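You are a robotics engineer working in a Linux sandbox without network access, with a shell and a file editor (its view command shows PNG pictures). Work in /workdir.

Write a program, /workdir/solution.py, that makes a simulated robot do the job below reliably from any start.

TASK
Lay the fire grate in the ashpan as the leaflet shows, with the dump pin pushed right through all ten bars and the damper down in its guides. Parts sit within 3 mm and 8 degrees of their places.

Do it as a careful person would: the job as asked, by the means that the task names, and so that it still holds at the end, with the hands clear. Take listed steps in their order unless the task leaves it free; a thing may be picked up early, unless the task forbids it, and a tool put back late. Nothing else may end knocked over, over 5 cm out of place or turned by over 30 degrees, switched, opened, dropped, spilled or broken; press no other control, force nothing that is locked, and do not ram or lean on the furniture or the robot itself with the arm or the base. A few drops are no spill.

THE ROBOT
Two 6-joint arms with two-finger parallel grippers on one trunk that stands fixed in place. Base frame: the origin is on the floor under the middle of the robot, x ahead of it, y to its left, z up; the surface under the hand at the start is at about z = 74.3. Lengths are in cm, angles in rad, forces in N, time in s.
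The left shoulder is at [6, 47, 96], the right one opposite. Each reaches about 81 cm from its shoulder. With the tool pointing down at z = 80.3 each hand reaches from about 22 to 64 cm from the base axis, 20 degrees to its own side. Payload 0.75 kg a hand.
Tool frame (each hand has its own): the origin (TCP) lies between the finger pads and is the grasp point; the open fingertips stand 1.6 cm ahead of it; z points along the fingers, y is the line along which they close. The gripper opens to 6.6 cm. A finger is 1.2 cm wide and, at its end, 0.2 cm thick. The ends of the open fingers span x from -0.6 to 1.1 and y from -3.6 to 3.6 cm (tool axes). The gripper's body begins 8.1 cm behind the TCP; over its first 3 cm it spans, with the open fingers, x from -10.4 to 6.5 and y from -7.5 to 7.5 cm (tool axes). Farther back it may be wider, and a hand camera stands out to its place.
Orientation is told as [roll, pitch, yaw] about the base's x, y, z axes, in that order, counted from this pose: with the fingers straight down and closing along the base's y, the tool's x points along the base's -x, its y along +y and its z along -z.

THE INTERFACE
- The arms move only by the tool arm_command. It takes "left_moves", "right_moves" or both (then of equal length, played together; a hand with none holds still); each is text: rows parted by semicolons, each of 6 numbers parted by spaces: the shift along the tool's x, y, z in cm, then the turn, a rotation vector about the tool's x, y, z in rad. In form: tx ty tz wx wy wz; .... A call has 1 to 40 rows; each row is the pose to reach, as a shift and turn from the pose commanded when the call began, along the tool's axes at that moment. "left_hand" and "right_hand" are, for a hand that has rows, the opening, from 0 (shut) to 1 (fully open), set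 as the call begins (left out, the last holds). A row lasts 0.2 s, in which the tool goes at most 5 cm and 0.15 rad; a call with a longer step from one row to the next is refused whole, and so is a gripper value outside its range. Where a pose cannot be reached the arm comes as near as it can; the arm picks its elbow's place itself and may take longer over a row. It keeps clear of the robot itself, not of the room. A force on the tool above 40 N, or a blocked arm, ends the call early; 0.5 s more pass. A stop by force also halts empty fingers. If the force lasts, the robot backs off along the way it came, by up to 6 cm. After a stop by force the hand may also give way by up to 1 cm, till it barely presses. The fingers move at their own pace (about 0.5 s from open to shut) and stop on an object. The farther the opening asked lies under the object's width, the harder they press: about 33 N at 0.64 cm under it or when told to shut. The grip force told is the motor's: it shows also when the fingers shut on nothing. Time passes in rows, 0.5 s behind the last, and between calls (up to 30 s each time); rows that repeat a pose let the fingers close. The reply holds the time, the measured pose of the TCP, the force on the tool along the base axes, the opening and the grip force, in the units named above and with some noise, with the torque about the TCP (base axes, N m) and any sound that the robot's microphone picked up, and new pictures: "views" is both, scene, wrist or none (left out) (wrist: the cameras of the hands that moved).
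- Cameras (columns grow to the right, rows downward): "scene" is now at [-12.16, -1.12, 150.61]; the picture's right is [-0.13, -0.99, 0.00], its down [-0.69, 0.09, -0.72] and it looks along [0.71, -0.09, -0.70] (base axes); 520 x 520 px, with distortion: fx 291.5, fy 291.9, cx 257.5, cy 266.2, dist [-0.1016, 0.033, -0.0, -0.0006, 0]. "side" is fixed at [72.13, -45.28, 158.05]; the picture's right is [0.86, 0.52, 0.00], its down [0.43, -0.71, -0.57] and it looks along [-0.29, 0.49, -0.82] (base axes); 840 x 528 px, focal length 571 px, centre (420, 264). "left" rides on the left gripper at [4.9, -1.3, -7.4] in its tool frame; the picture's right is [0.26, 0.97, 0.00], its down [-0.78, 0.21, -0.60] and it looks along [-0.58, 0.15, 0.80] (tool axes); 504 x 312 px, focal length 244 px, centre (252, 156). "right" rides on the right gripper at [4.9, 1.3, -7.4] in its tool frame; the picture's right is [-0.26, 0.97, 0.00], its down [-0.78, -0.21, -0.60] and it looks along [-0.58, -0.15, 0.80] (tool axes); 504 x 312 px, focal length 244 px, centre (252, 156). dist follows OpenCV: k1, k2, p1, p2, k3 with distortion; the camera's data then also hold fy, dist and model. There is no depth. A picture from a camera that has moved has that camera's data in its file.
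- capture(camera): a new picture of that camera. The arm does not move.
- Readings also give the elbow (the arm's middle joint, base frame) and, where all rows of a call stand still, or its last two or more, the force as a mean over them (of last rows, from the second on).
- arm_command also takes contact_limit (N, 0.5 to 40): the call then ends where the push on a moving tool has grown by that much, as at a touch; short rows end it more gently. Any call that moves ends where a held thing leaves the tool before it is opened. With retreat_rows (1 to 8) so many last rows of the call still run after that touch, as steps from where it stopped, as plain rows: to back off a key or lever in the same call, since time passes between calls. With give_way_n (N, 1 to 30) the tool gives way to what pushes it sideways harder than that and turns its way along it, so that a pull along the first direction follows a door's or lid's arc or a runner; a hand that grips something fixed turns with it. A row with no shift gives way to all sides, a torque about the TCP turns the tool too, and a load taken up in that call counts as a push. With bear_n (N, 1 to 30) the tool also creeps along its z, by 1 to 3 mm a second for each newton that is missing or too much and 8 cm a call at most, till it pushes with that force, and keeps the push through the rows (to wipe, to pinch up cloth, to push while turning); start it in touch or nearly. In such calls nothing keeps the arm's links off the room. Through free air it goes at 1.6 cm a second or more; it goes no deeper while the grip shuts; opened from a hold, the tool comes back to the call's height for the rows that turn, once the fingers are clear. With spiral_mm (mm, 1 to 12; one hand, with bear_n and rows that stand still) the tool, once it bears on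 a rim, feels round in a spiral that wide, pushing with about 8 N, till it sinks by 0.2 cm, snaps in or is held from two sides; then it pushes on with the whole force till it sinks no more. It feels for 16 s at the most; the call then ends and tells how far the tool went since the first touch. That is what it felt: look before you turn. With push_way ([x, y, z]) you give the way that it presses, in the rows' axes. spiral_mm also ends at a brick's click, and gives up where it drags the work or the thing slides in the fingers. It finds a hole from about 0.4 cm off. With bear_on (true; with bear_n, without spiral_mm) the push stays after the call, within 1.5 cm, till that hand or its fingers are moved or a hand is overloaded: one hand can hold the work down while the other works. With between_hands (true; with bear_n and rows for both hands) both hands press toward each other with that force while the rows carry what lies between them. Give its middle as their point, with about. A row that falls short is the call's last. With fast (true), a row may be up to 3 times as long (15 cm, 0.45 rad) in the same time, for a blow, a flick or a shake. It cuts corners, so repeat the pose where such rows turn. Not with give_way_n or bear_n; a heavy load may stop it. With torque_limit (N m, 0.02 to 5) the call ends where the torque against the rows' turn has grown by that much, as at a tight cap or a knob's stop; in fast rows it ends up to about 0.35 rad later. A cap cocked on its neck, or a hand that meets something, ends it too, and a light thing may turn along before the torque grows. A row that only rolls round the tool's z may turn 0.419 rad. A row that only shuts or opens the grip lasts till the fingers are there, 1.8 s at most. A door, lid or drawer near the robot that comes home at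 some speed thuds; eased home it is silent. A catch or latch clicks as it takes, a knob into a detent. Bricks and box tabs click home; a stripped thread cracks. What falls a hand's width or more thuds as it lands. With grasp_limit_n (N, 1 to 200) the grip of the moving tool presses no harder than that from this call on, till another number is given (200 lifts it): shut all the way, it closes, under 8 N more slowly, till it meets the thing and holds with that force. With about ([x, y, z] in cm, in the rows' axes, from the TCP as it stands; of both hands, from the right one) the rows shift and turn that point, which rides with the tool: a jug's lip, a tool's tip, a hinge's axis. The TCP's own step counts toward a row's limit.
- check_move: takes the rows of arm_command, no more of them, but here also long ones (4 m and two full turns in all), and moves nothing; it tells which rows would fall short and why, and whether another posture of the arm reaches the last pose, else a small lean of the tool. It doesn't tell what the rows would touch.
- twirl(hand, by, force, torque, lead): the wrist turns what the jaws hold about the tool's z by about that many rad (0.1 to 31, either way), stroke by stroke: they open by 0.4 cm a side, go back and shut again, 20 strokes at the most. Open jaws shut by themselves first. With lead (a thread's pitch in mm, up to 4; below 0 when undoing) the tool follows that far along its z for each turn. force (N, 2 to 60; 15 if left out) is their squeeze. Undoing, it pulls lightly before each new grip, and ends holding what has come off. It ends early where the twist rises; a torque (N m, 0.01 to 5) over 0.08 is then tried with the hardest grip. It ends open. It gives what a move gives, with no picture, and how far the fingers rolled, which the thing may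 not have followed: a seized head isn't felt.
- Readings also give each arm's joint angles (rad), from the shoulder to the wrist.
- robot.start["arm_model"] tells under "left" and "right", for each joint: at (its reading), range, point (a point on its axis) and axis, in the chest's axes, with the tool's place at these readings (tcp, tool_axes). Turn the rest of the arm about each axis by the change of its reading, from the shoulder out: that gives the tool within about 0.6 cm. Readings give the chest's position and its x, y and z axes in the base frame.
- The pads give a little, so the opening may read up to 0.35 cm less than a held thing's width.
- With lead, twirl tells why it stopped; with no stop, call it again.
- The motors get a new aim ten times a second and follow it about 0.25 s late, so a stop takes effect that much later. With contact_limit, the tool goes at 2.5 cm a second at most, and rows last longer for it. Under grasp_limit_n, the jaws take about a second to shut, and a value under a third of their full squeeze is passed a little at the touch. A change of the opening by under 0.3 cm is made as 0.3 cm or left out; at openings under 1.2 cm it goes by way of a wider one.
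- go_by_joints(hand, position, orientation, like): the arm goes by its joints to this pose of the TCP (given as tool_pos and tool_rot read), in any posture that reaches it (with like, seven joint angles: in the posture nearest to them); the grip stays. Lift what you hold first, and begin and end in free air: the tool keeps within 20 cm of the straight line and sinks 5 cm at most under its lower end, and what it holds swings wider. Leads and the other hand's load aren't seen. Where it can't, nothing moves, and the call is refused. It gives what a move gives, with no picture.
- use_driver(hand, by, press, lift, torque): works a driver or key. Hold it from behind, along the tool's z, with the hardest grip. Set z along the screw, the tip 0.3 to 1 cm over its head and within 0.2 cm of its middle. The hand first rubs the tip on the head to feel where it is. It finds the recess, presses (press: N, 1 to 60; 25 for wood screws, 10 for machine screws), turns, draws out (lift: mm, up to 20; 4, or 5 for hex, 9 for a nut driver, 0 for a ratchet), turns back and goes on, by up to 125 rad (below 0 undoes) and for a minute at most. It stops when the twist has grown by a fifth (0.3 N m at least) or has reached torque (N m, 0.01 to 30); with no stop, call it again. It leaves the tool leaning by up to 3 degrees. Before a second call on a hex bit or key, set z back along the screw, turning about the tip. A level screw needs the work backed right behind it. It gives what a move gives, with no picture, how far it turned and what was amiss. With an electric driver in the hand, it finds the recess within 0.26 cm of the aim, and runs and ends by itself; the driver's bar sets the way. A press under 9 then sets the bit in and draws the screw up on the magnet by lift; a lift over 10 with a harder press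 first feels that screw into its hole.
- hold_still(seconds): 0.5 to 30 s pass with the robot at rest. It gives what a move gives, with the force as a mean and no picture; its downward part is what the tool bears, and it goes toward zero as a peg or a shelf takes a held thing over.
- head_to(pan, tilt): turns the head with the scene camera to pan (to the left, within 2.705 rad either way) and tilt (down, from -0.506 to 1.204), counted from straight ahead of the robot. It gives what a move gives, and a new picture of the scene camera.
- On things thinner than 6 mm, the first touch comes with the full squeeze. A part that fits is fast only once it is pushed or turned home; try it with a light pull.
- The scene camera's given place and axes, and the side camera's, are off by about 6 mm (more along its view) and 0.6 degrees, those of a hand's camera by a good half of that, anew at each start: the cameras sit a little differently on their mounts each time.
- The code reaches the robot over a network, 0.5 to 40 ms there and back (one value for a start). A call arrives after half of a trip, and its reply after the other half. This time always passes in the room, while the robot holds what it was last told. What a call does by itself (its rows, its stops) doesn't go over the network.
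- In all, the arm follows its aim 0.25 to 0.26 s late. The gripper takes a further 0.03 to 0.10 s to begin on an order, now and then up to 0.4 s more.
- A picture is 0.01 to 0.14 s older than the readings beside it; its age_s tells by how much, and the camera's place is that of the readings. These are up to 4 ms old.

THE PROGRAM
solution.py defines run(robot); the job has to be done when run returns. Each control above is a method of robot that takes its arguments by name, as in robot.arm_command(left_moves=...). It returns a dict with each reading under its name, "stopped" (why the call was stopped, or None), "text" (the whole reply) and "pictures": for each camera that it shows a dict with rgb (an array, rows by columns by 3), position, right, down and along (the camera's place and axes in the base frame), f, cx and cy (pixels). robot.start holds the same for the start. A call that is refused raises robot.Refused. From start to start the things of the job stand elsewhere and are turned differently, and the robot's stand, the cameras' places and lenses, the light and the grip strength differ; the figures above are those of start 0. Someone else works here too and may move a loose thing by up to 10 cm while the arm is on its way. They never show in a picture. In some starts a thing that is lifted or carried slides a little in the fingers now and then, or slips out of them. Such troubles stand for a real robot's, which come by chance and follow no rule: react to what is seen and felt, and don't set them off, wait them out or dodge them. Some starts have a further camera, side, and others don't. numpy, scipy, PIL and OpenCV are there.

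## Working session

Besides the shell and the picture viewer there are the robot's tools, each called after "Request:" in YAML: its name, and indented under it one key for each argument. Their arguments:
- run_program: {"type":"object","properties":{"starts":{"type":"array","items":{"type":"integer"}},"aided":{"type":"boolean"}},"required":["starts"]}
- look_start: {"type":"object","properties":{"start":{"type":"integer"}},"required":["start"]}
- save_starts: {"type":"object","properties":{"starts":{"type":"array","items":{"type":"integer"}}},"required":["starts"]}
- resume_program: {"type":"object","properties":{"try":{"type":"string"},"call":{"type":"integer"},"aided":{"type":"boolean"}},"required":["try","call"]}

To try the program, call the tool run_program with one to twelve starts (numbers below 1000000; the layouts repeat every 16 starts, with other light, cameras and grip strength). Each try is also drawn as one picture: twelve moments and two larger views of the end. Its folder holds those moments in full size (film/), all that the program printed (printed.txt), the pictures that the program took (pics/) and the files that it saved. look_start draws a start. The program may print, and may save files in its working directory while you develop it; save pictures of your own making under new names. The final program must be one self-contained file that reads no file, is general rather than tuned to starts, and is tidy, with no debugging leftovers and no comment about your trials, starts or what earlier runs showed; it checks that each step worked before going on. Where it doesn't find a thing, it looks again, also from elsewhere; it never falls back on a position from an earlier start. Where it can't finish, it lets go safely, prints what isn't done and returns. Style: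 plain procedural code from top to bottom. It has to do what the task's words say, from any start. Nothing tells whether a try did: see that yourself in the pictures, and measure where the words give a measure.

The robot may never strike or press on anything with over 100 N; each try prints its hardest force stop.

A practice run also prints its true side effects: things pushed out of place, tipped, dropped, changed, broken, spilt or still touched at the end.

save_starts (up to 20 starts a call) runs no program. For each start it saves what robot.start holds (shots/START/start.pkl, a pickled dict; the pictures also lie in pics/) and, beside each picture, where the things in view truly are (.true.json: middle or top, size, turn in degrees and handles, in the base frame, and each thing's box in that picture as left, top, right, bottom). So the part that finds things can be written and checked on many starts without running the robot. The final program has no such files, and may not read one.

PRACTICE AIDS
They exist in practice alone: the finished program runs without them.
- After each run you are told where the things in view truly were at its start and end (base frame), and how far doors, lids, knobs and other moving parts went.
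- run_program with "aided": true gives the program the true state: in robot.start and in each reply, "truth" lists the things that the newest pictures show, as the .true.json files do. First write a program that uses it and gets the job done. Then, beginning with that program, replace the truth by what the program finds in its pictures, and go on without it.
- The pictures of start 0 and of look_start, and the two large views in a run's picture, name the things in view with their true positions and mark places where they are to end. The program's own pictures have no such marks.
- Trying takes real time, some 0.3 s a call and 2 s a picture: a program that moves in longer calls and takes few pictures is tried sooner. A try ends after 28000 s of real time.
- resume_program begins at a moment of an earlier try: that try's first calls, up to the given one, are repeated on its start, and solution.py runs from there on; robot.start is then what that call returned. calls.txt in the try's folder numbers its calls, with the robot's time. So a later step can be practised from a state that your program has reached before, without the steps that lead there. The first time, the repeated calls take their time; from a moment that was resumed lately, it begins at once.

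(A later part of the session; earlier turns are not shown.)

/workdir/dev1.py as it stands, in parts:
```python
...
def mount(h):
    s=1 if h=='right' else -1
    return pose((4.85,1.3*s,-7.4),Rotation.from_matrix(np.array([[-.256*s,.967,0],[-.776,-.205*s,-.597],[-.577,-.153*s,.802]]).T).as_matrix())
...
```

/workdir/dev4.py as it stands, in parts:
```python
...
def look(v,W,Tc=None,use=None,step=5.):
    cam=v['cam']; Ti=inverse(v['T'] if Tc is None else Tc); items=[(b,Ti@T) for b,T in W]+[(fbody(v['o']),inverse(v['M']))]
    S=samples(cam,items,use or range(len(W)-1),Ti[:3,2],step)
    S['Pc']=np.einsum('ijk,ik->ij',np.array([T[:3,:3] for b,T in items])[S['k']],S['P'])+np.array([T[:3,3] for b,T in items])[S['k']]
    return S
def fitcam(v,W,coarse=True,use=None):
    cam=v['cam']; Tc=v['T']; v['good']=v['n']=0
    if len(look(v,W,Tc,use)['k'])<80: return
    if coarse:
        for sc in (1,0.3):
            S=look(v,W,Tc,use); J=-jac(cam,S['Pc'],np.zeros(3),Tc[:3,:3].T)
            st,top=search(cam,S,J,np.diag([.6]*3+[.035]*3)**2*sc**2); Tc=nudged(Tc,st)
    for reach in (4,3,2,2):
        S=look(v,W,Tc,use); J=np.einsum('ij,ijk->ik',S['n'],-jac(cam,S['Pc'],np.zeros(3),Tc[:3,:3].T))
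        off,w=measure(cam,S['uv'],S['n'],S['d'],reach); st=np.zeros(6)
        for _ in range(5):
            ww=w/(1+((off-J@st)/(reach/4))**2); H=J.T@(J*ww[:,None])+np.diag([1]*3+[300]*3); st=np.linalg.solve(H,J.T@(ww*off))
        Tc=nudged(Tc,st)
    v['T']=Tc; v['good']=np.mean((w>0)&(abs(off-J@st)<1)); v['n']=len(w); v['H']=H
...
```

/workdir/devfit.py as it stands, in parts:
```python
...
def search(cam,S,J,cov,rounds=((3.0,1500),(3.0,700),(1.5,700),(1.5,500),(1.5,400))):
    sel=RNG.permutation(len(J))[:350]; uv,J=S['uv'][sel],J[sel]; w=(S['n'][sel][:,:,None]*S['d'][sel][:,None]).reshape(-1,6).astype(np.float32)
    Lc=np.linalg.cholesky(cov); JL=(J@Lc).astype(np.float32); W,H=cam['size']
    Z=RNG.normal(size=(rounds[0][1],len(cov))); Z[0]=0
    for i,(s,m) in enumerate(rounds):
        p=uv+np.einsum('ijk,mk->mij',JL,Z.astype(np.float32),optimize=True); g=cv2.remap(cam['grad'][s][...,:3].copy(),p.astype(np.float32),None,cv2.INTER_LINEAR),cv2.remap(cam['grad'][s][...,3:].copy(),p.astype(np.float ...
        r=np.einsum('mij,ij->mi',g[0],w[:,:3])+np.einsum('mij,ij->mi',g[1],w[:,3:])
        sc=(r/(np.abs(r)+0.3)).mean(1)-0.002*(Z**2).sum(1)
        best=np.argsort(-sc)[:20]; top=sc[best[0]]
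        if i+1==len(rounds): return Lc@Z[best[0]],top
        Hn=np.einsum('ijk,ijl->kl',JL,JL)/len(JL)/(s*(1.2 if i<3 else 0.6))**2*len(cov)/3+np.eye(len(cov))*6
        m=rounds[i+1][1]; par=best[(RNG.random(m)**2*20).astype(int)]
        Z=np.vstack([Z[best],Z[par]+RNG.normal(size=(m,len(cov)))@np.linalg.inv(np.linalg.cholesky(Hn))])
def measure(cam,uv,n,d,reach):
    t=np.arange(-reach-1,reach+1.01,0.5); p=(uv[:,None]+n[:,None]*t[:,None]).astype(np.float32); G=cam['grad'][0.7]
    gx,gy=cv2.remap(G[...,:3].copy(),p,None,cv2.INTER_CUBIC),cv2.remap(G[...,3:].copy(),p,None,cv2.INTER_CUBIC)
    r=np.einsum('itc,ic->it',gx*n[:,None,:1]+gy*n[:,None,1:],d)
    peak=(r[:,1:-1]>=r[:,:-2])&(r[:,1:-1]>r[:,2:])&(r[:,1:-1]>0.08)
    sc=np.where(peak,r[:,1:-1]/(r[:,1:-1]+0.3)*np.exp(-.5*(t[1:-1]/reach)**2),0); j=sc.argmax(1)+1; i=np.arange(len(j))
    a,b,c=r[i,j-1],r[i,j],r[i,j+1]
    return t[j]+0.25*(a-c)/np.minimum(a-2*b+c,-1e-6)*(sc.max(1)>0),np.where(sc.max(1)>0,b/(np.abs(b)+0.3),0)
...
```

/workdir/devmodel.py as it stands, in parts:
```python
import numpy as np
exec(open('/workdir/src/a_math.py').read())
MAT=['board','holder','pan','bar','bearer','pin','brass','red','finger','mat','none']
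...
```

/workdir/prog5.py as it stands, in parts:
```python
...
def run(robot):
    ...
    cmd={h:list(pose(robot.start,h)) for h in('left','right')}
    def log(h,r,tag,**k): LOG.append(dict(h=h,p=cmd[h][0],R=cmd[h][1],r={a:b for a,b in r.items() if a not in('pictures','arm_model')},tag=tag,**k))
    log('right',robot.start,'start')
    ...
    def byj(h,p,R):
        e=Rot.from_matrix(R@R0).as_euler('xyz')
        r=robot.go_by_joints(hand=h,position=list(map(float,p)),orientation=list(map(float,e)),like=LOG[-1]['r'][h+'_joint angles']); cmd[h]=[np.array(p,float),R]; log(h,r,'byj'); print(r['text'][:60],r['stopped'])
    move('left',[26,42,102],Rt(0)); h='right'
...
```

View /workdir/tmp/a.png

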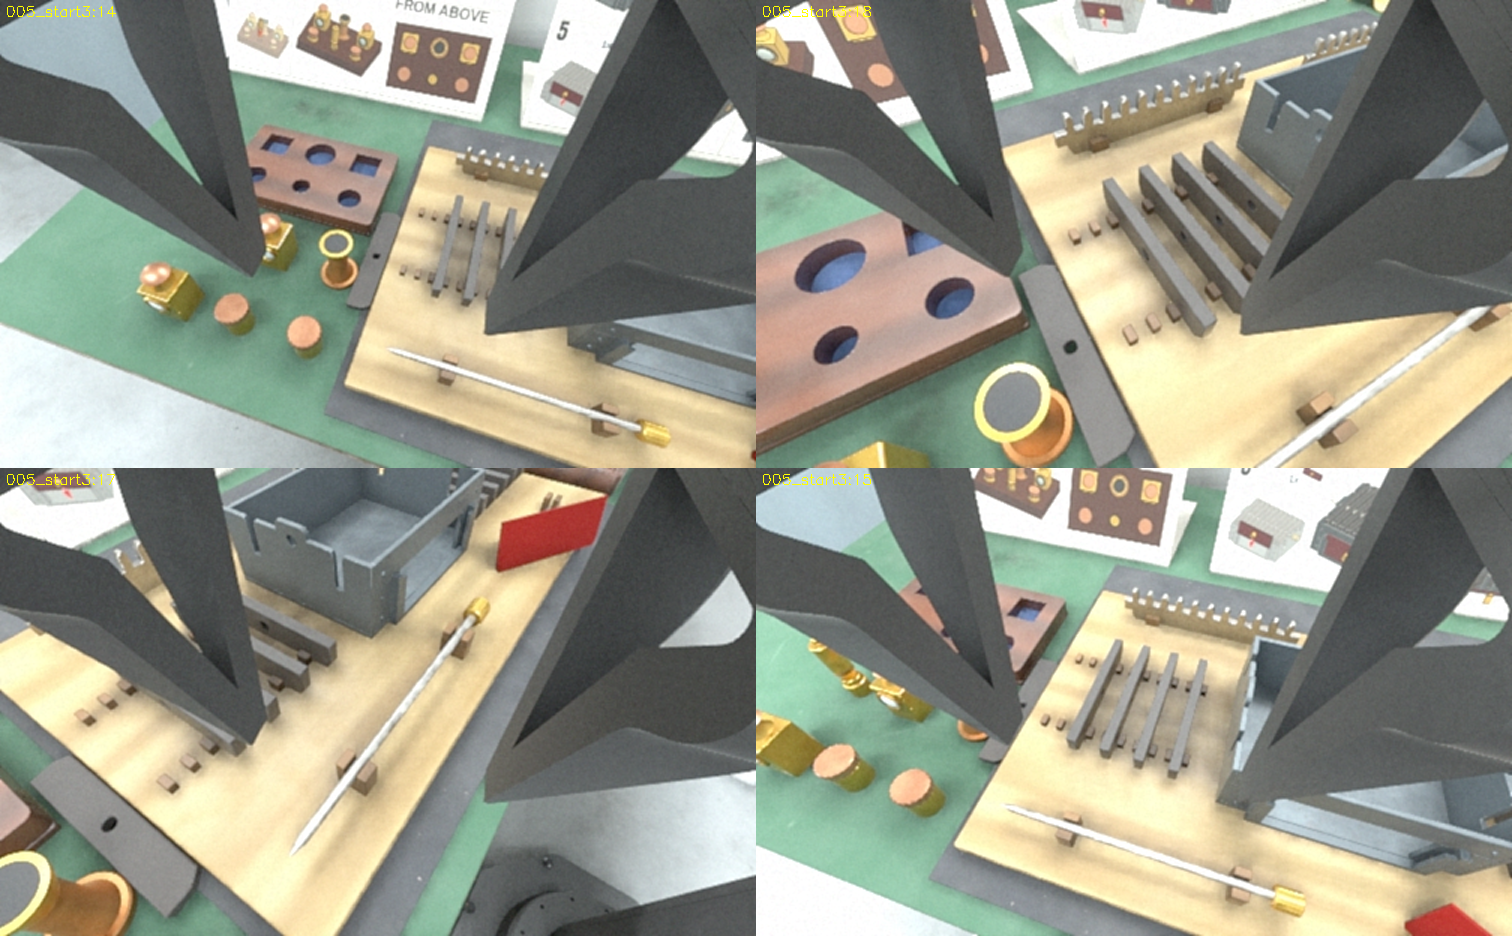

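```bash
cd /workdir && cp src/a_math.py dev_math.py && sed -i "s#/workdir/src/a_math.py#/workdir/dev_math.py#" devmodel.py && cat > src/a_math.py <<'E'
"""Lay the fire grate: two bearers, ten bars, the dump pin and the damper.

Every part has a model of convex solids. The hand cameras fit the models' edges to their
pictures, and one Kalman filter keeps the parts' places and the arms' errors. Places are told
in the kit's frame: from the middle of the board's top, x away from the robot, y left, z up.
"""
from itertools import product
from types import SimpleNamespace as Record

import cv2
import numpy as np
from scipy.spatial import ConvexHull
from scipy.spatial.transform import Rotation

# ---------------------------------------------------------------- poses (4 x 4, cm and rad)

X, Y, Z = np.eye(3)
BOTH = (-1, 1)


def turn(vector):
    return cv2.Rodrigues(np.array(vector, float))[0]


def turn_of(matrix):
    return Rotation.from_matrix(matrix).as_rotvec()


def pose(place=(0, 0, 0), axes=np.eye(3)):
    result = np.eye(4)
    result[:3, :3], result[:3, 3] = axes, place
    return result


def turned(vector):
    return pose(axes=turn(vector))


def inverse(a):
    return pose(-a[:3, :3].T @ a[:3, 3], a[:3, :3].T)


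def apply(a, points):
    return np.asarray(points, float) @ a[:3, :3].T + a[:3, 3]


def nudged(a, step):
    """The pose shifted, and turned about its own origin, along the outer axes."""
    return pose(a[:3, 3] + step[:3], turn(step[3:]) @ a[:3, :3])


def between(a, b):
    """The step that nudges pose a to pose b."""
    return np.r_[b[:3, 3] - a[:3, 3], turn_of(b[:3, :3] @ a[:3, :3].T)]


def raised(a, height):
    return pose(Z * height) @ a


def unit(v):
    return v / np.maximum(np.linalg.norm(v, axis=-1, keepdims=True), 1e-9)


def twists(point, axes=np.eye(3)):
    """What shifts along these axes, and turns about them through the point, do at the origin."""
    return np.block([[axes, np.cross(point, axes.T).T], [np.zeros((3, 3)), axes]])


def spread(shift, angle):
    """The covariance of a nudge with these standard deviations."""
    return np.diag(np.r_[np.ones(3) * shift, np.ones(3) * angle] ** 2)


E
cat > src/b_shapes.py <<'E'
# ---------------------------------------------------------------- shapes

# Rough colours of upward and of upright faces. They only tell which way an edge's contrast goes.
COLOURS = dict(
    board=((235, 205, 140), (150, 125, 80)), holder=((140, 105, 75), (95, 70, 48)),
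    pan=((150, 168, 172), (85, 98, 98)), bar=((125, 122, 118), (75, 72, 68)),
    bearer=((235, 235, 230), (140, 125, 85)), pin=((235, 235, 230), (210, 205, 195)),
    brass=((235, 190, 70), (200, 155, 45)), red=((190, 45, 40), (125, 22, 22)),
    robot=((60, 62, 62), (60, 62, 62)), mat=((95, 98, 104), (95, 98, 104)),
    table=((75, 125, 90), (75, 125, 90)), unknown=((115, 118, 115), (115, 118, 115)))
STUFF = {name: number for number, name in enumerate(COLOURS)}
PALETTE = np.array(list(COLOURS.values()), float)


def solid(points, stuff):
    """The convex hull of the points. An edge is its two ends and its two faces' normals."""
    hull = ConvexHull(np.array(points, float))
    corners = hull.points[hull.vertices]
    planes = hull.equations[np.unique(hull.equations.round(3) + 0.0, axis=0, return_index=True)[1]]
    on = np.abs(corners @ planes[:, :3].T + planes[:, 3]) < 2e-3
    edges = [(corners[i], corners[j], *planes[on[i] & on[j], :3][:2])
             for i in range(len(corners)) for j in range(i) if (on[i] & on[j]).sum() >= 2]
    return Record(corners=corners, planes=planes, edges=np.array(edges), stuff=STUFF[stuff])


def box(xs, ys, zs, stuff):
    return solid(list(product(xs, ys, zs)), stuff)


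def plate_yz(xs, outline, stuff):
    return solid([(x, y, z) for x in xs for y, z in outline], stuff)


def plate_xz(ys, outline, stuff):
    return solid([(x, y, z) for y in ys for x, z in outline], stuff)


def mirrored(outline, middle=0.0):
    return [(middle + side * across, up) for side in BOTH for across, up in outline]


def rod(axis, rings, stuff, through=(0, 0, 0)):
    round_it = [np.cos(a) * np.roll(axis, 1) + np.sin(a) * np.roll(axis, 2)
                for a in np.arange(12) * np.pi / 6]
    return solid([through + axis * along + radius * way
                  for along, radius in rings for way in round_it], stuff)


def shape_of(solids, spacing=0.4):
    def stacked(arrays):
        most = max(map(len, arrays))
        return np.array([np.vstack([a, np.repeat(a[:1], most - len(a), 0)]) for a in arrays])

    edges = np.vstack([s.edges for s in solids])
    corners = stacked([s.corners for s in solids])
    dots = np.vstack([np.linspace(a, b, 2 + int(np.linalg.norm(b - a) / spacing))
                      for a, b in edges[:, :2]])
    return Record(planes=stacked([s.planes for s in solids]), corners=corners, edges=edges,
                  low=corners.min(1), high=corners.max(1), dots=np.unique(dots.round(3), axis=0),
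                  stuff=np.array([s.stuff for s in solids]))


NOTCH_PITCH = 1.66
BAR_HOLDERS = [side * (12.8 + 2.9 * k) for side in BOTH for k in range(5)]


def board_solids():
    solids = [box((-16, 16), (-27, 27), (-1.2, 0), "board")]
    for end, side in product(BOTH, BOTH):
        solids += [box((3.52 * end, 4.48 * end), (y + 0.46 * side, y + 1.02 * side), (0, 0.76),
                       "holder") for y in BAR_HOLDERS]
        solids += [box((12.5 + 0.33 * side, 12.5 + 0.87 * side), (y + 5.24 * end, y + 6.76 * end),
                       (0, 1.08), "holder") for y in (-13.5, 13.5)]
        solids.append(box((-11.55 + 0.19 * side, -11.55 + 0.77 * side),
                          (-15 + 3.23 * end, -15 + 4.77 * end), (0, 1.6), "holder"))
        solids.append(box((-12.6 + 0.34 * side, -12.6 + 0.95 * side),
                          (12.75 + 5.68 * end, 12.75 + 6.82 * end), (0, 2), "holder"))
    return solids + [box((-12.94, -12.26), (y - 0.57, y + 0.57), (0, 1.45), "holder")
                     for y in (6.5, 19)]


def pan_solids():
    solids = [box((-6.75, 6.75), (-9, 9), (0, 0.5), "pan"),
              box((-7.5, -6.75), (-6.08, 6.08), (0, 0.5), "pan"),
              box((6.36, 6.75), (-8.6, 8.6), (0.5, 6.18), "pan"),
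              box((-6.75, -6.36), (-8.6, 8.6), (4.05, 6.18), "pan")]
    for end in BOTH:
        wall = (8.6 * end, 9 * end)
        solids += [box((-6.75, -6.36), (5.3 * end, 8.6 * end), (0.5, 4.05), "pan"),
                   box((-6.75, 6.75), wall, (0.5, 3.35), "pan"),
                   plate_xz(wall, mirrored([(3.64, 3.35), (3.64, 5.7), (3.46, 6.18)]), "pan"),
                   plate_xz(wall, mirrored([(1.4, 6.18), (1.4, 6.65), (1.05, 7)]), "pan"),
                   box((-7.5, -6.75), (6.08 * end, 6.6 * end), (0, 4.35), "pan"),
                   box((-7.5, -7.2), (5.42 * end, 6.08 * end), (0.5, 4), "pan")]
        corner = [(4.38, 3.35), (4.38, 5.7), (4.56, 6.18), (6.75, 6.18), (6.75, 3.35)]
        solids += [plate_xz(wall, [(side * x, z) for x, z in corner], "pan") for side in BOTH]
    return solids


def bearer_solids():
    faces = (-0.3, 0.3)
    tooth = [(0.35, 0.5), (0.35, 1.4), (0.14, 1.9)]
    return [plate_yz(faces, mirrored([(8.08, -1.9), (8.48, -1.18), (8.48, -0.6)]), "bearer"),
            box(faces, (-9.5, 9.5), (-0.6, 0.5), "bearer"),
            *[plate_yz(faces, mirrored(tooth, k * NOTCH_PITCH), "bearer") for k in range(-5, 6)]]


def bar_solids():
    return [solid([(x, side * (0.37 + z / 15), z) for side in BOTH
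                   for x, z in mirrored([(5.68, -1.2), (6.2, -0.36), (6.2, 1.2)])], "bar")]


def pin_solids():
    return [rod(Y, [(-10.9, 0.8), (-9.2, 0.8)], "brass"),
            rod(Y, [(-9.2, 0.24), (9.3, 0.24), (10.9, 0.05)], "pin")]


def damper_solids():
    return [plate_yz((-0.15, 0.15), mirrored([(5.6, -2.2), (6, -1.7), (6, 2.2)]), "red"),
            rod(X, [(-0.72, 0.76), (-2.23, 0.76)], "brass", 0.6 * Z),
            rod(X, [(-0.15, 0.35), (-0.72, 0.35)], "brass", 0.6 * Z)]


def finger_solids():
    """The finger on the tool's +y, shut."""
    def section(x, z):
        return [(x, 0.107 * (1.6 - z), z), (x, min(0.167 + 0.445 * (1.6 - z), 2.6), z)]

    wedge = [(x, 1.6 - d) for d in (0, 5.47, 6.9) for x in (0.78 + 0.2 * d, -0.22 - 0.369 * d)]
    root = [(1.8, -3.48), (2.58, -4.45), (2.73, -5.05), (2.1, -6.05), (2.1, -8), (-2, -8),
            (-2.75, -5.3)]
    return [solid([p for x, z in outline for p in section(x, z)], "robot")
            for outline in (wedge, root)]


def hand_solids(side):
    """Rail, wrist, hand camera and the block opposite it, with a little to spare."""
    return [box((-2.7, 2.9), (-7.9, 7.9), (-10.9, -7.8), "robot"),
            box((-3.6, 3.6), (-3.6, 3.6), (-23, -10.9), "robot"),
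            plate_xz((0.2 * side, 2.4 * side), [(2.9, -9.2), (2.9, -8.0), (5.4, -7.45), (6.8, -8.2),
                                                (5.8, -9.6)], "robot"),
            plate_xz((-2.5, 2.5), [(-3.6, -11.5), (-9.4, -9.9), (-10.8, -10.8), (-10.8, -12.6),
                                   (-7.4, -14.9), (-3.6, -13.8)], "robot")]


SHAPES = dict(board=shape_of(board_solids()), pan=shape_of(pan_solids()),
              bearer=shape_of(bearer_solids()), bar=shape_of(bar_solids()),
              pin=shape_of(pin_solids()), damper=shape_of(damper_solids()))
GROUND = shape_of([box((-17.5, 22), (-28, 28), (-1.5, -1.21), "mat"),
                   box((-19.5, 24), (-31, 31), (-4, -1.5), "table")], 1.0)
FINGERS = {side: shape_of([solid(s.corners * (1, side, 1), "robot") for s in finger_solids()])
           for side in BOTH}
HANDS = {side: shape_of(hand_solids(side), 1.0) for side in BOTH}
FOREARM = shape_of([box((-3.5, 3.5), (-3.5, 3.5), (-30, 2), "robot")], 2.0)
TIP = np.array([0.28, 0, 1.6])  # the middle of the fingertips in the tool's frame


E
cat > src/c_arms.py <<'E'
# ---------------------------------------------------------------- the arms

FULL_OPENING = 6.6
UPPER_ARM, UPPER_ARM_BEND = np.hypot(30, 6), np.arctan2(6, 30)
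FOREARM_LENGTH, HAND_LENGTH = 30.0, 20.0
JOINTS = [0, 1, 3, 4, 5, 6]  # the readings that belong to real joints
FINGERS_DOWN = np.diag([-1.0, 1, -1])

# An arm's errors in the filter: joint offsets, the shoulder's place, the camera's place on the
# wrist, and a small rest that fades as the arm moves on.
BEND, SHOULDER, LENS, REST = (slice(k, k + 6) for k in (0, 6, 12, 18))
REST_SPREAD = spread(0.06, 0.0025)


def forward(arm, joints):
    """The read tool pose in the shoulder's frame, each joint's twist, and the forearm's pose."""
    ways = [arm.side * Z, Y, Y, arm.side * Z, Y, arm.side * Z]
    links = [(0, 0, 0), (6, 0, 30), (0, 0, FOREARM_LENGTH), (0, 0, 0), (0, 0, 0),
             (0, 0, HAND_LENGTH)]
    frame, frames, columns = np.eye(4), [], []
    for angle, way, link in zip(joints, ways, links):
        axis = frame[:3, :3] @ way
        columns.append(np.r_[np.cross(frame[:3, 3], axis), axis])
        frame = frame @ turned(way * angle) @ pose(link)
        frames.append(frame)
    return frame, np.array(columns).T, frames[2]


def backward(arm, tool):
    """The joint angles for a tool pose in the shoulder's frame, the arm stretched if too far."""
    wrist = tool[:3, 3] - tool[:3, 2] * HAND_LENGTH
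    heading = np.arctan2(wrist[1], wrist[0])
    elbow = np.arccos(np.clip((wrist @ wrist - UPPER_ARM ** 2 - FOREARM_LENGTH ** 2)
                              / (2 * UPPER_ARM * FOREARM_LENGTH), -1, 1))
    lean = np.arctan2(np.hypot(*wrist[:2]), wrist[2]) - np.arctan2(
        FOREARM_LENGTH * np.sin(elbow), UPPER_ARM + FOREARM_LENGTH * np.cos(elbow))
    left = (turn(Z * heading) @ turn(Y * (lean + elbow))).T @ tool[:3, :3]
    return np.array([arm.side * heading, lean - UPPER_ARM_BEND, elbow + UPPER_ARM_BEND,
                     arm.side * np.arctan2(left[1, 2], left[0, 2]),
                     np.arccos(np.clip(left[2, 2], -1, 1)),
                     arm.side * np.arctan2(left[2, 1], -left[2, 0])])


def wrist_frames(arm, joints):
    """The arm's shoulder and the frame that carries its camera, as they truly stand."""
    shoulder = nudged(arm.shoulder, arm.errors[SHOULDER])
    carrier = shoulder @ forward(arm, joints + arm.errors[BEND])[0]
    return shoulder, nudged(carrier, arm.errors[REST])


def camera_pose(arm, joints):
    return wrist_frames(arm, joints)[1] @ nudged(arm.mount, arm.errors[LENS])


def tool_pose(arm, joints=None):
    return camera_pose(arm, arm.joints if joints is None else joints) @ inverse(arm.mount)


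def joints_for(arm, tool):
    """The readings at which the tool truly stands at this pose."""
    carrier = tool @ arm.mount @ inverse(nudged(arm.mount, arm.errors[LENS]))
    shoulder = nudged(arm.shoulder, arm.errors[SHOULDER])
    return backward(arm, inverse(shoulder) @ nudged(carrier, -arm.errors[REST])) - arm.errors[BEND]


def error_twists(arm, joints):
    """How each of the arm's errors moves its hand."""
    shoulder, carrier = wrist_frames(arm, joints)
    by_joint = twists(shoulder[:3, 3], shoulder[:3, :3]) @ forward(arm, joints + arm.errors[BEND])[1]
    return np.hstack([by_joint, twists(shoulder[:3, 3]),
                      twists(apply(carrier, arm.mount[:3, 3]), carrier[:3, :3]),
                      twists(carrier[:3, 3])])


def strain(arm, tool):
    """0 for a comfortable pose, growing toward the arm's limits, inf beyond them."""
    joints = joints_for(arm, tool)
    stretch = np.minimum(joints, joints + arm.errors[BEND])[2] - UPPER_ARM_BEND
    room = np.minimum(joints - arm.limits[:, 0], arm.limits[:, 1] - joints).min()
    if stretch < 0.3 or room < 0.12 or joints[4] < 0.2 or abs(joints[3]) > 2.6:
        return np.inf
    return max(0, 0.65 - stretch) * 4 + max(0, 0.45 - joints[4]) * 3 + max(0, 0.3 - room) * 3


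def friction_band(arm):
    """How far each joint's command can change before the joint turns round."""
    reach = np.hypot(*forward(arm, arm.joints)[0][:2, 3])
    return np.array([4, 0.72 * reach, 17, 7, 10, 8]) * 1e-3


def take_readings(job, reply):
    for arm in job.arms:
        axes = Rotation.from_euler("xyz", reply[arm.name + "_tool_rot"]).as_matrix() @ FINGERS_DOWN
        arm.joints = backward(arm, pose(reply[arm.name + "_tool_pos"] - arm.root, axes))
        arm.opening = reply[arm.name + "_opening"]


def reset_command(job, arm):
    """Rows count from the commanded pose, so command one that is known. Needs free air."""
    arm.trail = np.array([-2, -4, -10, -7, -9, -1]) * 1e-3 - friction_band(arm) * (0, 1, 0, 0, 0, 0)
    arm.command = arm.joints + arm.trail + friction_band(arm) / 2
    aim = forward(arm, arm.command)[0]
    angles = Rotation.from_matrix(aim[:3, :3] @ FINGERS_DOWN).as_euler("xyz")
    take_readings(job, job.robot.go_by_joints(
        hand=arm.name, position=(aim[:3, 3] + arm.root).tolist(), orientation=angles.tolist(),
        like=np.insert(arm.command, 2, 0).tolist()))
    arm.adrift = False


def send(job, arm, commands, opening=None):
    """Play commanded joint angles as rows. False if the call was cut short."""
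    origin = inverse(forward(arm, arm.command)[0])
    steps = [origin @ forward(arm, command)[0] for command in commands]
    order = {arm.name + "_moves": "; ".join(
        " ".join(f"{v:.5f}" for v in between(np.eye(4), step)) for step in steps)}
    if opening is not None:
        order[arm.name + "_hand"] = float(np.clip(opening / FULL_OPENING, 0, 1))
    before = tool_pose(arm)
    reply = job.robot.arm_command(**order)
    take_readings(job, reply)
    fade_rest(job, arm, between(before, tool_pose(arm)))
    whole = not reply["stopped"] and not any("out of reach" in key for key in reply)
    if whole:
        arm.command = commands[-1]
    else:
        arm.command, arm.adrift = arm.joints + arm.trail + friction_band(arm) / 2, True
    return whole


def follow(job, arm, path, opening=None):
    """Bring the readings along a path of joint angles, one a row.

    Friction holds a joint back, so its command has to lead it: by arm.trail while its angle
    falls, and by the friction band more while it grows. Every move measures that anew.
    """
    for first in range(0, len(path), 20):
        start, band = arm.joints, friction_band(arm)
        lead, last, way = arm.command - start, start, np.zeros(6)
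        commands = []
        for joints in path[first:first + 20]:
            going = np.abs(joints - last) > (8e-4, 8e-4, 12e-4, 2e-3, 15e-4, 2e-3)
            way = np.where(going, np.sign(joints - last), way)
            last = np.where(going, joints, last)
            commands.append(last + np.where(way == 0, lead, arm.trail + band * (way > 0)))
        if not send(job, arm, commands + commands[-1:] * 2, opening):
            return False
        lead, band = arm.command - arm.joints, friction_band(arm)
        went = (arm.joints - start) * np.sign(last - start) > 3e-3
        slid = np.where(went & (way != 0), lead - band * (way > 0), arm.trail)
        arm.trail = np.clip(slid, lead - band, lead)
    return True


def rows_for(step, pace):
    """How many rows a nudge takes, at about pace cm a row."""
    return int(np.ceil(max(np.linalg.norm(step[:3]) / pace, np.linalg.norm(step[3:]) / 0.1, 1)))


def glide(job, arm, goal, pace=0.5, opening=None):
    """Move the tool straight to the goal."""
    start = tool_pose(arm)
    step = between(start, goal)
    count = rows_for(step, pace)
    path = [joints_for(arm, nudged(start, step * (k + 1) / count)) for k in range(count)]
    return follow(job, arm, path, opening)


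def miss(arm, goal, point=TIP):
    """The nudge, about a point of the tool's frame, that the tool still lacks."""
    return between(tool_pose(arm) @ pose(point), goal @ pose(point))


def settle(job, arm, goal, within=0.08, point=TIP, lever=6.0, tries=6):
    """Creep up on the goal, by preference with the joints that stick least."""
    weights = np.r_[1, 1, 1, lever, lever, lever]
    for _ in range(tries):
        lack = miss(arm, goal, point) * weights
        if np.linalg.norm(lack) < within:
            return True
        place = apply(tool_pose(arm), point)
        effect = (twists(-place) @ error_twists(arm, arm.joints)[:, BEND]) * weights[:, None]
        cost = np.diag([2.0, 5, 5, 1, 1, 1]) ** 2
        step = np.linalg.solve(effect.T @ effect + cost, effect.T @ lack)
        count = rows_for(miss(arm, goal), 0.5)
        if not follow(job, arm, [arm.joints + step * (k + 1) / count for k in range(count)]):
            return False
    return np.linalg.norm(miss(arm, goal, point) * weights) < within


def set_opening(job, arm, opening):
    return send(job, arm, [arm.command] * 4, opening)


E
cat > src/d_vision.py <<'E'
# ---------------------------------------------------------------- seeing


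def view_of(picture):
    """A picture's camera, and its colour slopes along columns and rows at three blurs."""
    rgb = picture["rgb"].astype(np.float32)
    slopes = {}
    for blur in (0.7, 1.5, 3.0):
        smooth = cv2.GaussianBlur(rgb, (0, 0), blur)
        light = cv2.GaussianBlur(rgb.mean(2), (0, 0), blur + 2)[..., None] + 15
        gain = np.float32(np.hypot(blur, 1) * 2.5 / 8) / light
        slopes[blur] = cv2.Sobel(smooth, -1, 1, 0) * gain, cv2.Sobel(smooth, -1, 0, 1) * gain
    axes = np.array([picture["right"], picture["down"], picture["along"]]).T
    return Record(rgb=picture["rgb"], slopes=slopes, focal=picture["f"],
                  centre=np.array([picture["cx"], picture["cy"]]) - 0.5,
                  size=np.array(rgb.shape[1::-1]),
                  told=pose(picture["position"], Rotation.from_matrix(axes).as_matrix()))


def project(view, points):
    return view.centre + view.focal * points[..., :2] / np.maximum(points[..., 2:], 1e-3)


def rays_through(view, pixels):
    return np.c_[(pixels - view.centre) / view.focal, np.ones(len(pixels))]


def cast(view, bodies, pixels):
    """What the pixels show of bodies (shape, pose in the camera): depth, body, stuff, normal."""
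    rays = rays_through(view, pixels)
    depth, normal = np.full(len(rays), 1e3), np.zeros((len(rays), 3))
    owner, stuff = np.full(len(rays), -1), np.full(len(rays), STUFF["unknown"])
    for number, (shape, place) in enumerate(bodies):
        corners = apply(place, shape.corners)
        low, high = project(view, corners).min(1), project(view, corners).max(1)
        cut = corners[..., 2].min(1) < 0.3
        low[cut], high[cut] = -1e4, 1e4
        shown = np.nonzero((corners[..., 2].max(1) > 0.3) & (high > -9).all(1)
                           & (low < view.size + 9).all(1))[0]
        u, v = pixels[:, :1], pixels[:, 1:]
        ray, which = np.nonzero((u > low[shown, 0]) & (u < high[shown, 0])
                                & (v > low[shown, 1]) & (v < high[shown, 1]))
        which = shown[which]
        normals = shape.planes[..., :3] @ place[:3, :3].T
        offsets = shape.planes[..., 3] - normals @ place[:3, 3]
        facing = np.einsum("ijk,ik->ij", normals[which], rays[ray])
        far = -offsets[which] / np.where(np.abs(facing) < 1e-9, 1e-9, facing)
        entries = np.where(facing < 0, far, -1e9)
        entry = entries.max(1)
        hit = np.nonzero((entry < np.where(facing < 0, 1e9, far).min(1)) & (entry > 0.3)
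                         & (entry < depth[ray]))[0]
        hit = hit[np.argsort(-entry[hit])]
        depth[ray[hit]], owner[ray[hit]] = entry[hit], number
        stuff[ray[hit]] = shape.stuff[which[hit]]
        normal[ray[hit]] = normals[which[hit], entries[hit].argmax(1)]
    return depth, owner, stuff, normal


def edge_points(view, shape, place, spacing):
    """Points (camera frame) on the edges that face the camera, and their normals in the picture."""
    a, b = apply(place, shape.edges[:, 0]), apply(place, shape.edges[:, 1])
    faces = np.einsum("ijk,ik->ij", shape.edges[:, 2:] @ place[:3, :3].T, a)
    keep = (faces.min(1) < 0) & (np.maximum(a[:, 2], b[:, 2]) > 2)
    a, b = a[keep], b[keep]
    for near, far in ((a, b), (b, a)):
        cut = near[:, 2] < 2
        near[cut] += (far - near)[cut] * ((2 - near[cut, 2]) / (far - near)[cut, 2])[:, None]
    run = project(view, b) - project(view, a)
    length = np.linalg.norm(run, axis=1)
    counts = np.where(length > 3, np.clip(np.round(length / spacing), 1, 600), 0).astype(int)
    edge = np.repeat(np.arange(len(a)), counts)
    share = (np.arange(len(edge)) - np.repeat(np.cumsum(counts) - counts, counts) + 0.5) / counts[edge]
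    share = share * a[edge, 2] / (share * a[edge, 2] + (1 - share) * b[edge, 2])
    points = a[edge] + (b - a)[edge] * share[:, None]
    inside = ((project(view, points) > 2) & (project(view, points) < view.size - 3)).all(1)
    return points[inside], unit(run)[edge[inside]] @ np.array([[0, 1], [-1, 0]])


def outline(view, camera, bodies, wanted, spacing=5.0):
    """Samples of the wanted bodies' visible edges, with the contrast that each should show."""
    bodies = [(shape, inverse(camera) @ place) for shape, place in bodies]
    found = [edge_points(view, *bodies[number], spacing) for number in wanted]
    owner = np.repeat(wanted, [len(points) for points, _ in found])
    points, across = (np.vstack(part) for part in zip(*found))
    pixels = project(view, points)
    probes = np.vstack([pixels + across * step for step in (-0.05, 0.05, -1.2, 1.2, -3.5, 3.5)])
    depth, _, stuff, normal = cast(view, bodies, probes)
    lit = np.clip(normal @ camera[2, :3], 0, 1)[:, None] ** 1.5
    colour = (PALETTE[stuff, 0] * lit + PALETTE[stuff, 1] * (1 - lit)).reshape(6, -1, 3)
    depth, stuff = depth.reshape(6, -1), stuff.reshape(6, -1)
    close, contrast = (2 * (colour[k + 1] - colour[k])
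                       / (colour[k + 1] + colour[k]).mean(1, keepdims=True) for k in (0, 2))
    rounded = np.isin(stuff[0], (STUFF["pin"], STUFF["brass"])) & (stuff[0] == stuff[1])
    vivid = np.isin(stuff[:2], (STUFF["red"], STUFF["brass"], STUFF["pin"])).any(0)
    hidden = (depth[:2].min(0) < points[:, 2] - 0.08) | (
        (stuff == STUFF["robot"]) & (depth < points[:, 2] + 1)).any(0)
    keep = ((np.linalg.norm(contrast, axis=1) > 0.2) & ((contrast * close).sum(1) > 0.03) & ~hidden
            & ~rounded & (vivid | (stuff[2:4] != STUFF["unknown"]).all(0)))
    return Record(owner=owner[keep], points=points[keep], pixels=pixels[keep], across=across[keep],
                  contrast=unit(contrast[keep]))


def pixel_motion(view, camera, points):
    """How the points' pixels move with a twist of the points in the kit's frame."""
    x, y, z = points.T
    by_shift = view.focal * np.array([[1 / z, 0 * z, -x / z ** 2], [0 * z, 1 / z, -y / z ** 2]])
    by_shift = by_shift.transpose(2, 0, 1) @ camera[:3, :3].T
    return np.concatenate([by_shift, np.cross(apply(camera, points)[:, None], by_shift)], 2)


def slopes_at(view, blur, pixels, method=cv2.INTER_LINEAR):
    return [cv2.remap(image, pixels.astype(np.float32), None, method) for image in view.slopes[blur]]


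def find_edges(view, pixels, across, contrast, reach):
    """For each sample the offset of the best edge of its contrast, and that edge's weight."""
    steps = np.arange(-reach - 1, reach + 1.01, 0.5)
    du, dv = slopes_at(view, 0.7, pixels[:, None] + across[:, None] * steps[:, None], cv2.INTER_CUBIC)
    rise = np.einsum("itc,ic->it", du * across[:, None, :1] + dv * across[:, None, 1:], contrast)
    before, here, after = rise[:, :-2], rise[:, 1:-1], rise[:, 2:]
    weight = np.where((here >= before) & (here > after) & (here > 0.08),
                      here / (np.abs(here) + 0.3), 0)
    best = np.arange(len(rise)), (weight * np.exp(-0.5 * (steps[1:-1] / reach) ** 2)).argmax(1)
    bow = np.minimum((before - 2 * here + after)[best], -1e-6)
    offset = steps[1:-1][best[1]] + 0.25 * (before - after)[best] / bow
    return np.where(weight[best] > 0, offset, 0), weight[best]


def best_twist(job, view, camera, marks, covariance):
    """Try many twists of the samples, narrowing in on the one that lays them on edges."""
    some = job.dice.permutation(len(marks.pixels))[:300]
    root = np.linalg.cholesky(covariance + 1e-10 * np.eye(6))
    motion = pixel_motion(view, camera, marks.points[some]) @ root
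    sway = np.einsum("ijk,ijl->kl", motion, motion) / len(some)
    wanted = [(marks.across[some, k, None] * marks.contrast[some]).astype(np.float32) for k in (0, 1)]
    rounds = [(3.0, 1500), (3.0, 700)] * int(np.trace(sway) > 30) + [(1.5, 600), (1.5, 400), (1.5, 300)]
    tries = job.dice.normal(size=(rounds[0][1], 6))
    tries[0] = 0
    for number, (blur, count) in enumerate(rounds):
        pixels = marks.pixels[some] + (tries @ motion.reshape(-1, 6).T).reshape(len(tries), -1, 2)
        rise = sum(np.einsum("mic,ic->mi", slope, way)
                   for slope, way in zip(slopes_at(view, blur, pixels), wanted))
        score = (rise / (np.abs(rise) + 0.3)).mean(1) - 0.002 * (tries ** 2).sum(1)
        best = tries[np.argsort(-score)[:20]]
        step = blur * (1.2 if number < len(rounds) - 2 else 0.6)
        narrow = np.linalg.inv(np.linalg.cholesky(2 * sway / step ** 2 + 6 * np.eye(6)))
        parents = best[(job.dice.random(count) ** 2 * 20).astype(int)]
        tries = np.vstack([best, parents + job.dice.normal(size=(count, 6)) @ narrow])
    return root @ best[0]


def calibrate_mount(arm, views):
    """Find the camera's true place on the hand from the fingers' outlines."""
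    told = arm.mount
    for reach in (20, 20, 12, 6, 3, 3):
        firmness = np.linalg.inv(spread(0.35, 0.006))
        pull = firmness @ between(arm.mount, told)
        for view in views:
            bodies = finger_bodies(inverse(arm.mount), view.opening)
            points, across = map(np.vstack, zip(*(edge_points(view, *body, 4.0) for body in bodies)))
            pixels = project(view, points)
            left, right = (cast(view, bodies, pixels + across * step)[1] for step in (-1.5, 1.5))
            keep = ((left < 0) != (right < 0)) & (apply(arm.mount, points)[:, 2] > -3)
            outward = (across * np.where(left < 0, -1, 1)[:, None])[keep]
            offset, weight = find_edges(view, pixels[keep], outward,
                                        unit(np.ones((len(outward), 3))), reach)
            effect = -np.einsum("ij,ijk->ik", outward, pixel_motion(view, arm.mount, points[keep]))
            effect = effect @ twists(arm.mount[:3, 3])
            weight = 0.05 * weight / (1 + (3 * offset / reach) ** 2)
            firmness = firmness + effect.T @ (effect * weight[:, None])
            pull = pull + effect.T @ (weight * offset)
        arm.mount = nudged(arm.mount, np.linalg.solve(firmness, pull))


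# ---------------------------------------------------------------- keeping track

SEEN = 0.45  # the share of a part's edges that must show where they are expected


def carrier_pose(job, thing):
    """The pose of what the part is told relative to: a hand, the pan or the board."""
    if thing.on is None:
        return np.eye(4)
    return place_of(job, thing.on) if thing.on is job.pan else tool_pose(thing.on)


def place_of(job, thing):
    return carrier_pose(job, thing) @ nudged(thing.pose, thing.errors)


def set_place(job, thing, place, on, covariance):
    """Begin a part's estimate anew. The covariance is along the part's own axes."""
    thing.on, thing.lost = on, False
    thing.pose, thing.errors[:] = inverse(carrier_pose(job, thing)) @ place, 0
    job.covariance[thing.slot], job.covariance[:, thing.slot] = 0, 0
    loosen(job, thing, covariance)


def loosen(job, thing, covariance):
    axes = np.kron(np.eye(2), thing.pose[:3, :3])
    job.covariance[thing.slot, thing.slot] += axes @ covariance @ axes.T


def fade_rest(job, arm, step):
    kept = 0.9 * np.exp(-np.linalg.norm(step * (1, 1, 1, 15, 15, 15)) / 10)
    slot = slice(arm.slot.start + REST.start, arm.slot.stop)
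    job.errors[slot] *= kept
    job.covariance[slot] *= kept
    job.covariance[:, slot] *= kept
    job.covariance[slot, slot] += REST_SPREAD * (1 - kept ** 2)


def state_twists(job, item):
    """How each number in the filter moves an arm's hand or a part."""
    result = np.zeros((6, len(job.errors)))
    if any(item is arm for arm in job.arms):
        result[:, item.slot] = error_twists(item, item.joints)
        return result
    if item.on is not None:
        result = state_twists(job, item.on)
    result[:, item.slot] = twists(place_of(job, item)[:3, 3], carrier_pose(job, item)[:3, :3])
    return result


def finger_bodies(tool, opening):
    return [(FINGERS[side], tool @ pose(Y * side * opening / 2)) for side in BOTH]


def hand_bodies(arm, tool, opening):
    return finger_bodies(tool, opening) + [(HANDS[arm.side], tool)]


def arm_bodies(arm, joints=None):
    joints = arm.joints if joints is None else joints
    forearm = wrist_frames(arm, joints)[0] @ forward(arm, joints + arm.errors[BEND])[2]
    return hand_bodies(arm, tool_pose(arm, joints), arm.opening) + [(FOREARM, forearm)]


def other(job, arm):
    return job.arms[arm is job.arms[0]]


def scene_bodies(job, arm, things):
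    """The board, the given parts, and what else may hide them or lie behind them."""
    return ([(SHAPES["board"], np.eye(4))] + [(t.shape, place_of(job, t)) for t in things]
            + [(GROUND, np.eye(4))] + finger_bodies(tool_pose(arm), arm.opening)
            + arm_bodies(other(job, arm)))


def snap(job, arm):
    view = view_of(job.robot.capture(camera=arm.name)["pictures"][arm.name])
    view.arm, view.joints, view.opening, view.taken = arm, arm.joints, arm.opening, False
    return view


def pull_in(job, view, things, group, moves, covariance):
    """Shift the estimates so that the group's outlines (0: the board) lie on edges."""
    camera = camera_pose(view.arm, view.arm.joints)
    marks = outline(view, camera, scene_bodies(job, view.arm, things), group, 4.0)
    if len(marks.pixels) >= 20:
        uncertain = moves @ covariance @ moves.T
        twist = best_twist(job, view, camera, marks, uncertain)
        job.errors += covariance @ moves.T @ np.linalg.solve(uncertain + 1e-10 * np.eye(6), twist)


def fit_edges(job, view, things, trusted, expected):
    """Refine all estimates on the trusted outlines. Gives the new covariance and what was seen."""
    arm, prior = view.arm, np.linalg.inv(job.covariance)
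    firmness = prior
    for reach in (4, 3, 2):
        camera = camera_pose(arm, arm.joints)
        marks = outline(view, camera, scene_bodies(job, arm, things), range(len(things) + 1))
        if len(marks.pixels) == 0:
            return job.covariance, np.zeros(len(things) + 1), np.zeros(len(things) + 1)
        moves = np.array([np.zeros((6, len(job.errors)))] + [state_twists(job, t) for t in things])
        effect = np.einsum("ij,ijk->ik", marks.across, pixel_motion(view, camera, marks.points))
        effect = np.einsum("ik,ikn->in", effect, (moves - state_twists(job, arm))[marks.owner])
        offset, found = find_edges(view, marks.pixels, marks.across, marks.contrast, reach)
        step = np.zeros(len(job.errors))
        for _ in range(4):
            weight = 0.3 * found * trusted[marks.owner] / (1 + (3.5 * (offset - effect @ step) / reach) ** 2)
            firmness = prior + effect.T @ (effect * weight[:, None])
            step = np.linalg.solve(firmness, effect.T @ (weight * offset) + prior @ (expected - job.errors))
        job.errors += step
    met = (found > 0) & (np.abs(offset - effect @ step) < 1.3)
    view.marks, view.met = marks, met
    return (np.linalg.inv(firmness), np.bincount(marks.owner, minlength=len(things) + 1),
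            np.bincount(marks.owner, met, minlength=len(things) + 1))


def absorb(job, view):
    """Update the filter from a hand camera's picture, and note how well each part showed."""
    arm, expected = view.arm, job.errors.copy()
    things = [t for t in job.things if not t.lost]
    for thing in job.things:
        thing.shown = thing.share = 0
        loosen(job, thing, spread(0.03, 0.006) if thing.on in job.arms else spread(0.008, 0.0008))
    sway = [np.trace(job.covariance[t.slot, t.slot] * (1, 1, 1, 36, 36, 36)) ** 0.5 for t in things]
    loose = [t for t, amount in zip(things, sway) if amount > 0.15 or t.on in job.arms]
    firm = [0] + [k + 1 for k, t in enumerate(things) if t not in loose and t.on not in loose]
    pull_in(job, view, things, firm, -state_twists(job, arm), 2 * job.covariance)
    for thing in loose:
        own = np.zeros(len(job.errors))
        own[thing.slot] = 1
        group = [k + 1 for k, t in enumerate(things) if t is thing or t.on is thing]
        pull_in(job, view, things, group, state_twists(job, thing) * own,
                2 * job.covariance * np.outer(own, own))
    covariance, shown, met = fit_edges(job, view, things, np.ones(len(things) + 1), expected)
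    trusted = met >= SEEN * shown
    if not trusted.all():
        covariance = fit_edges(job, view, things, trusted, expected)[0]
    for thing, count, good in zip(things, shown[1:], met[1:]):
        thing.shown, thing.share = count, good / max(count, 1)
    view.taken = met[trusted].sum() >= max(25, 0.35 * shown.sum())
    if view.taken:
        job.covariance = (covariance + covariance.T) / 2
    else:
        job.errors[:] = expected
    view.camera = camera_pose(arm, arm.joints)
    return view


def look(job, arm):
    return absorb(job, snap(job, arm))


def sighted(thing):
    return thing.shown >= 20 and thing.share >= SEEN


def missed(thing):
    return thing.shown >= 20 and thing.share < SEEN


E
```

```text
(no output)
```

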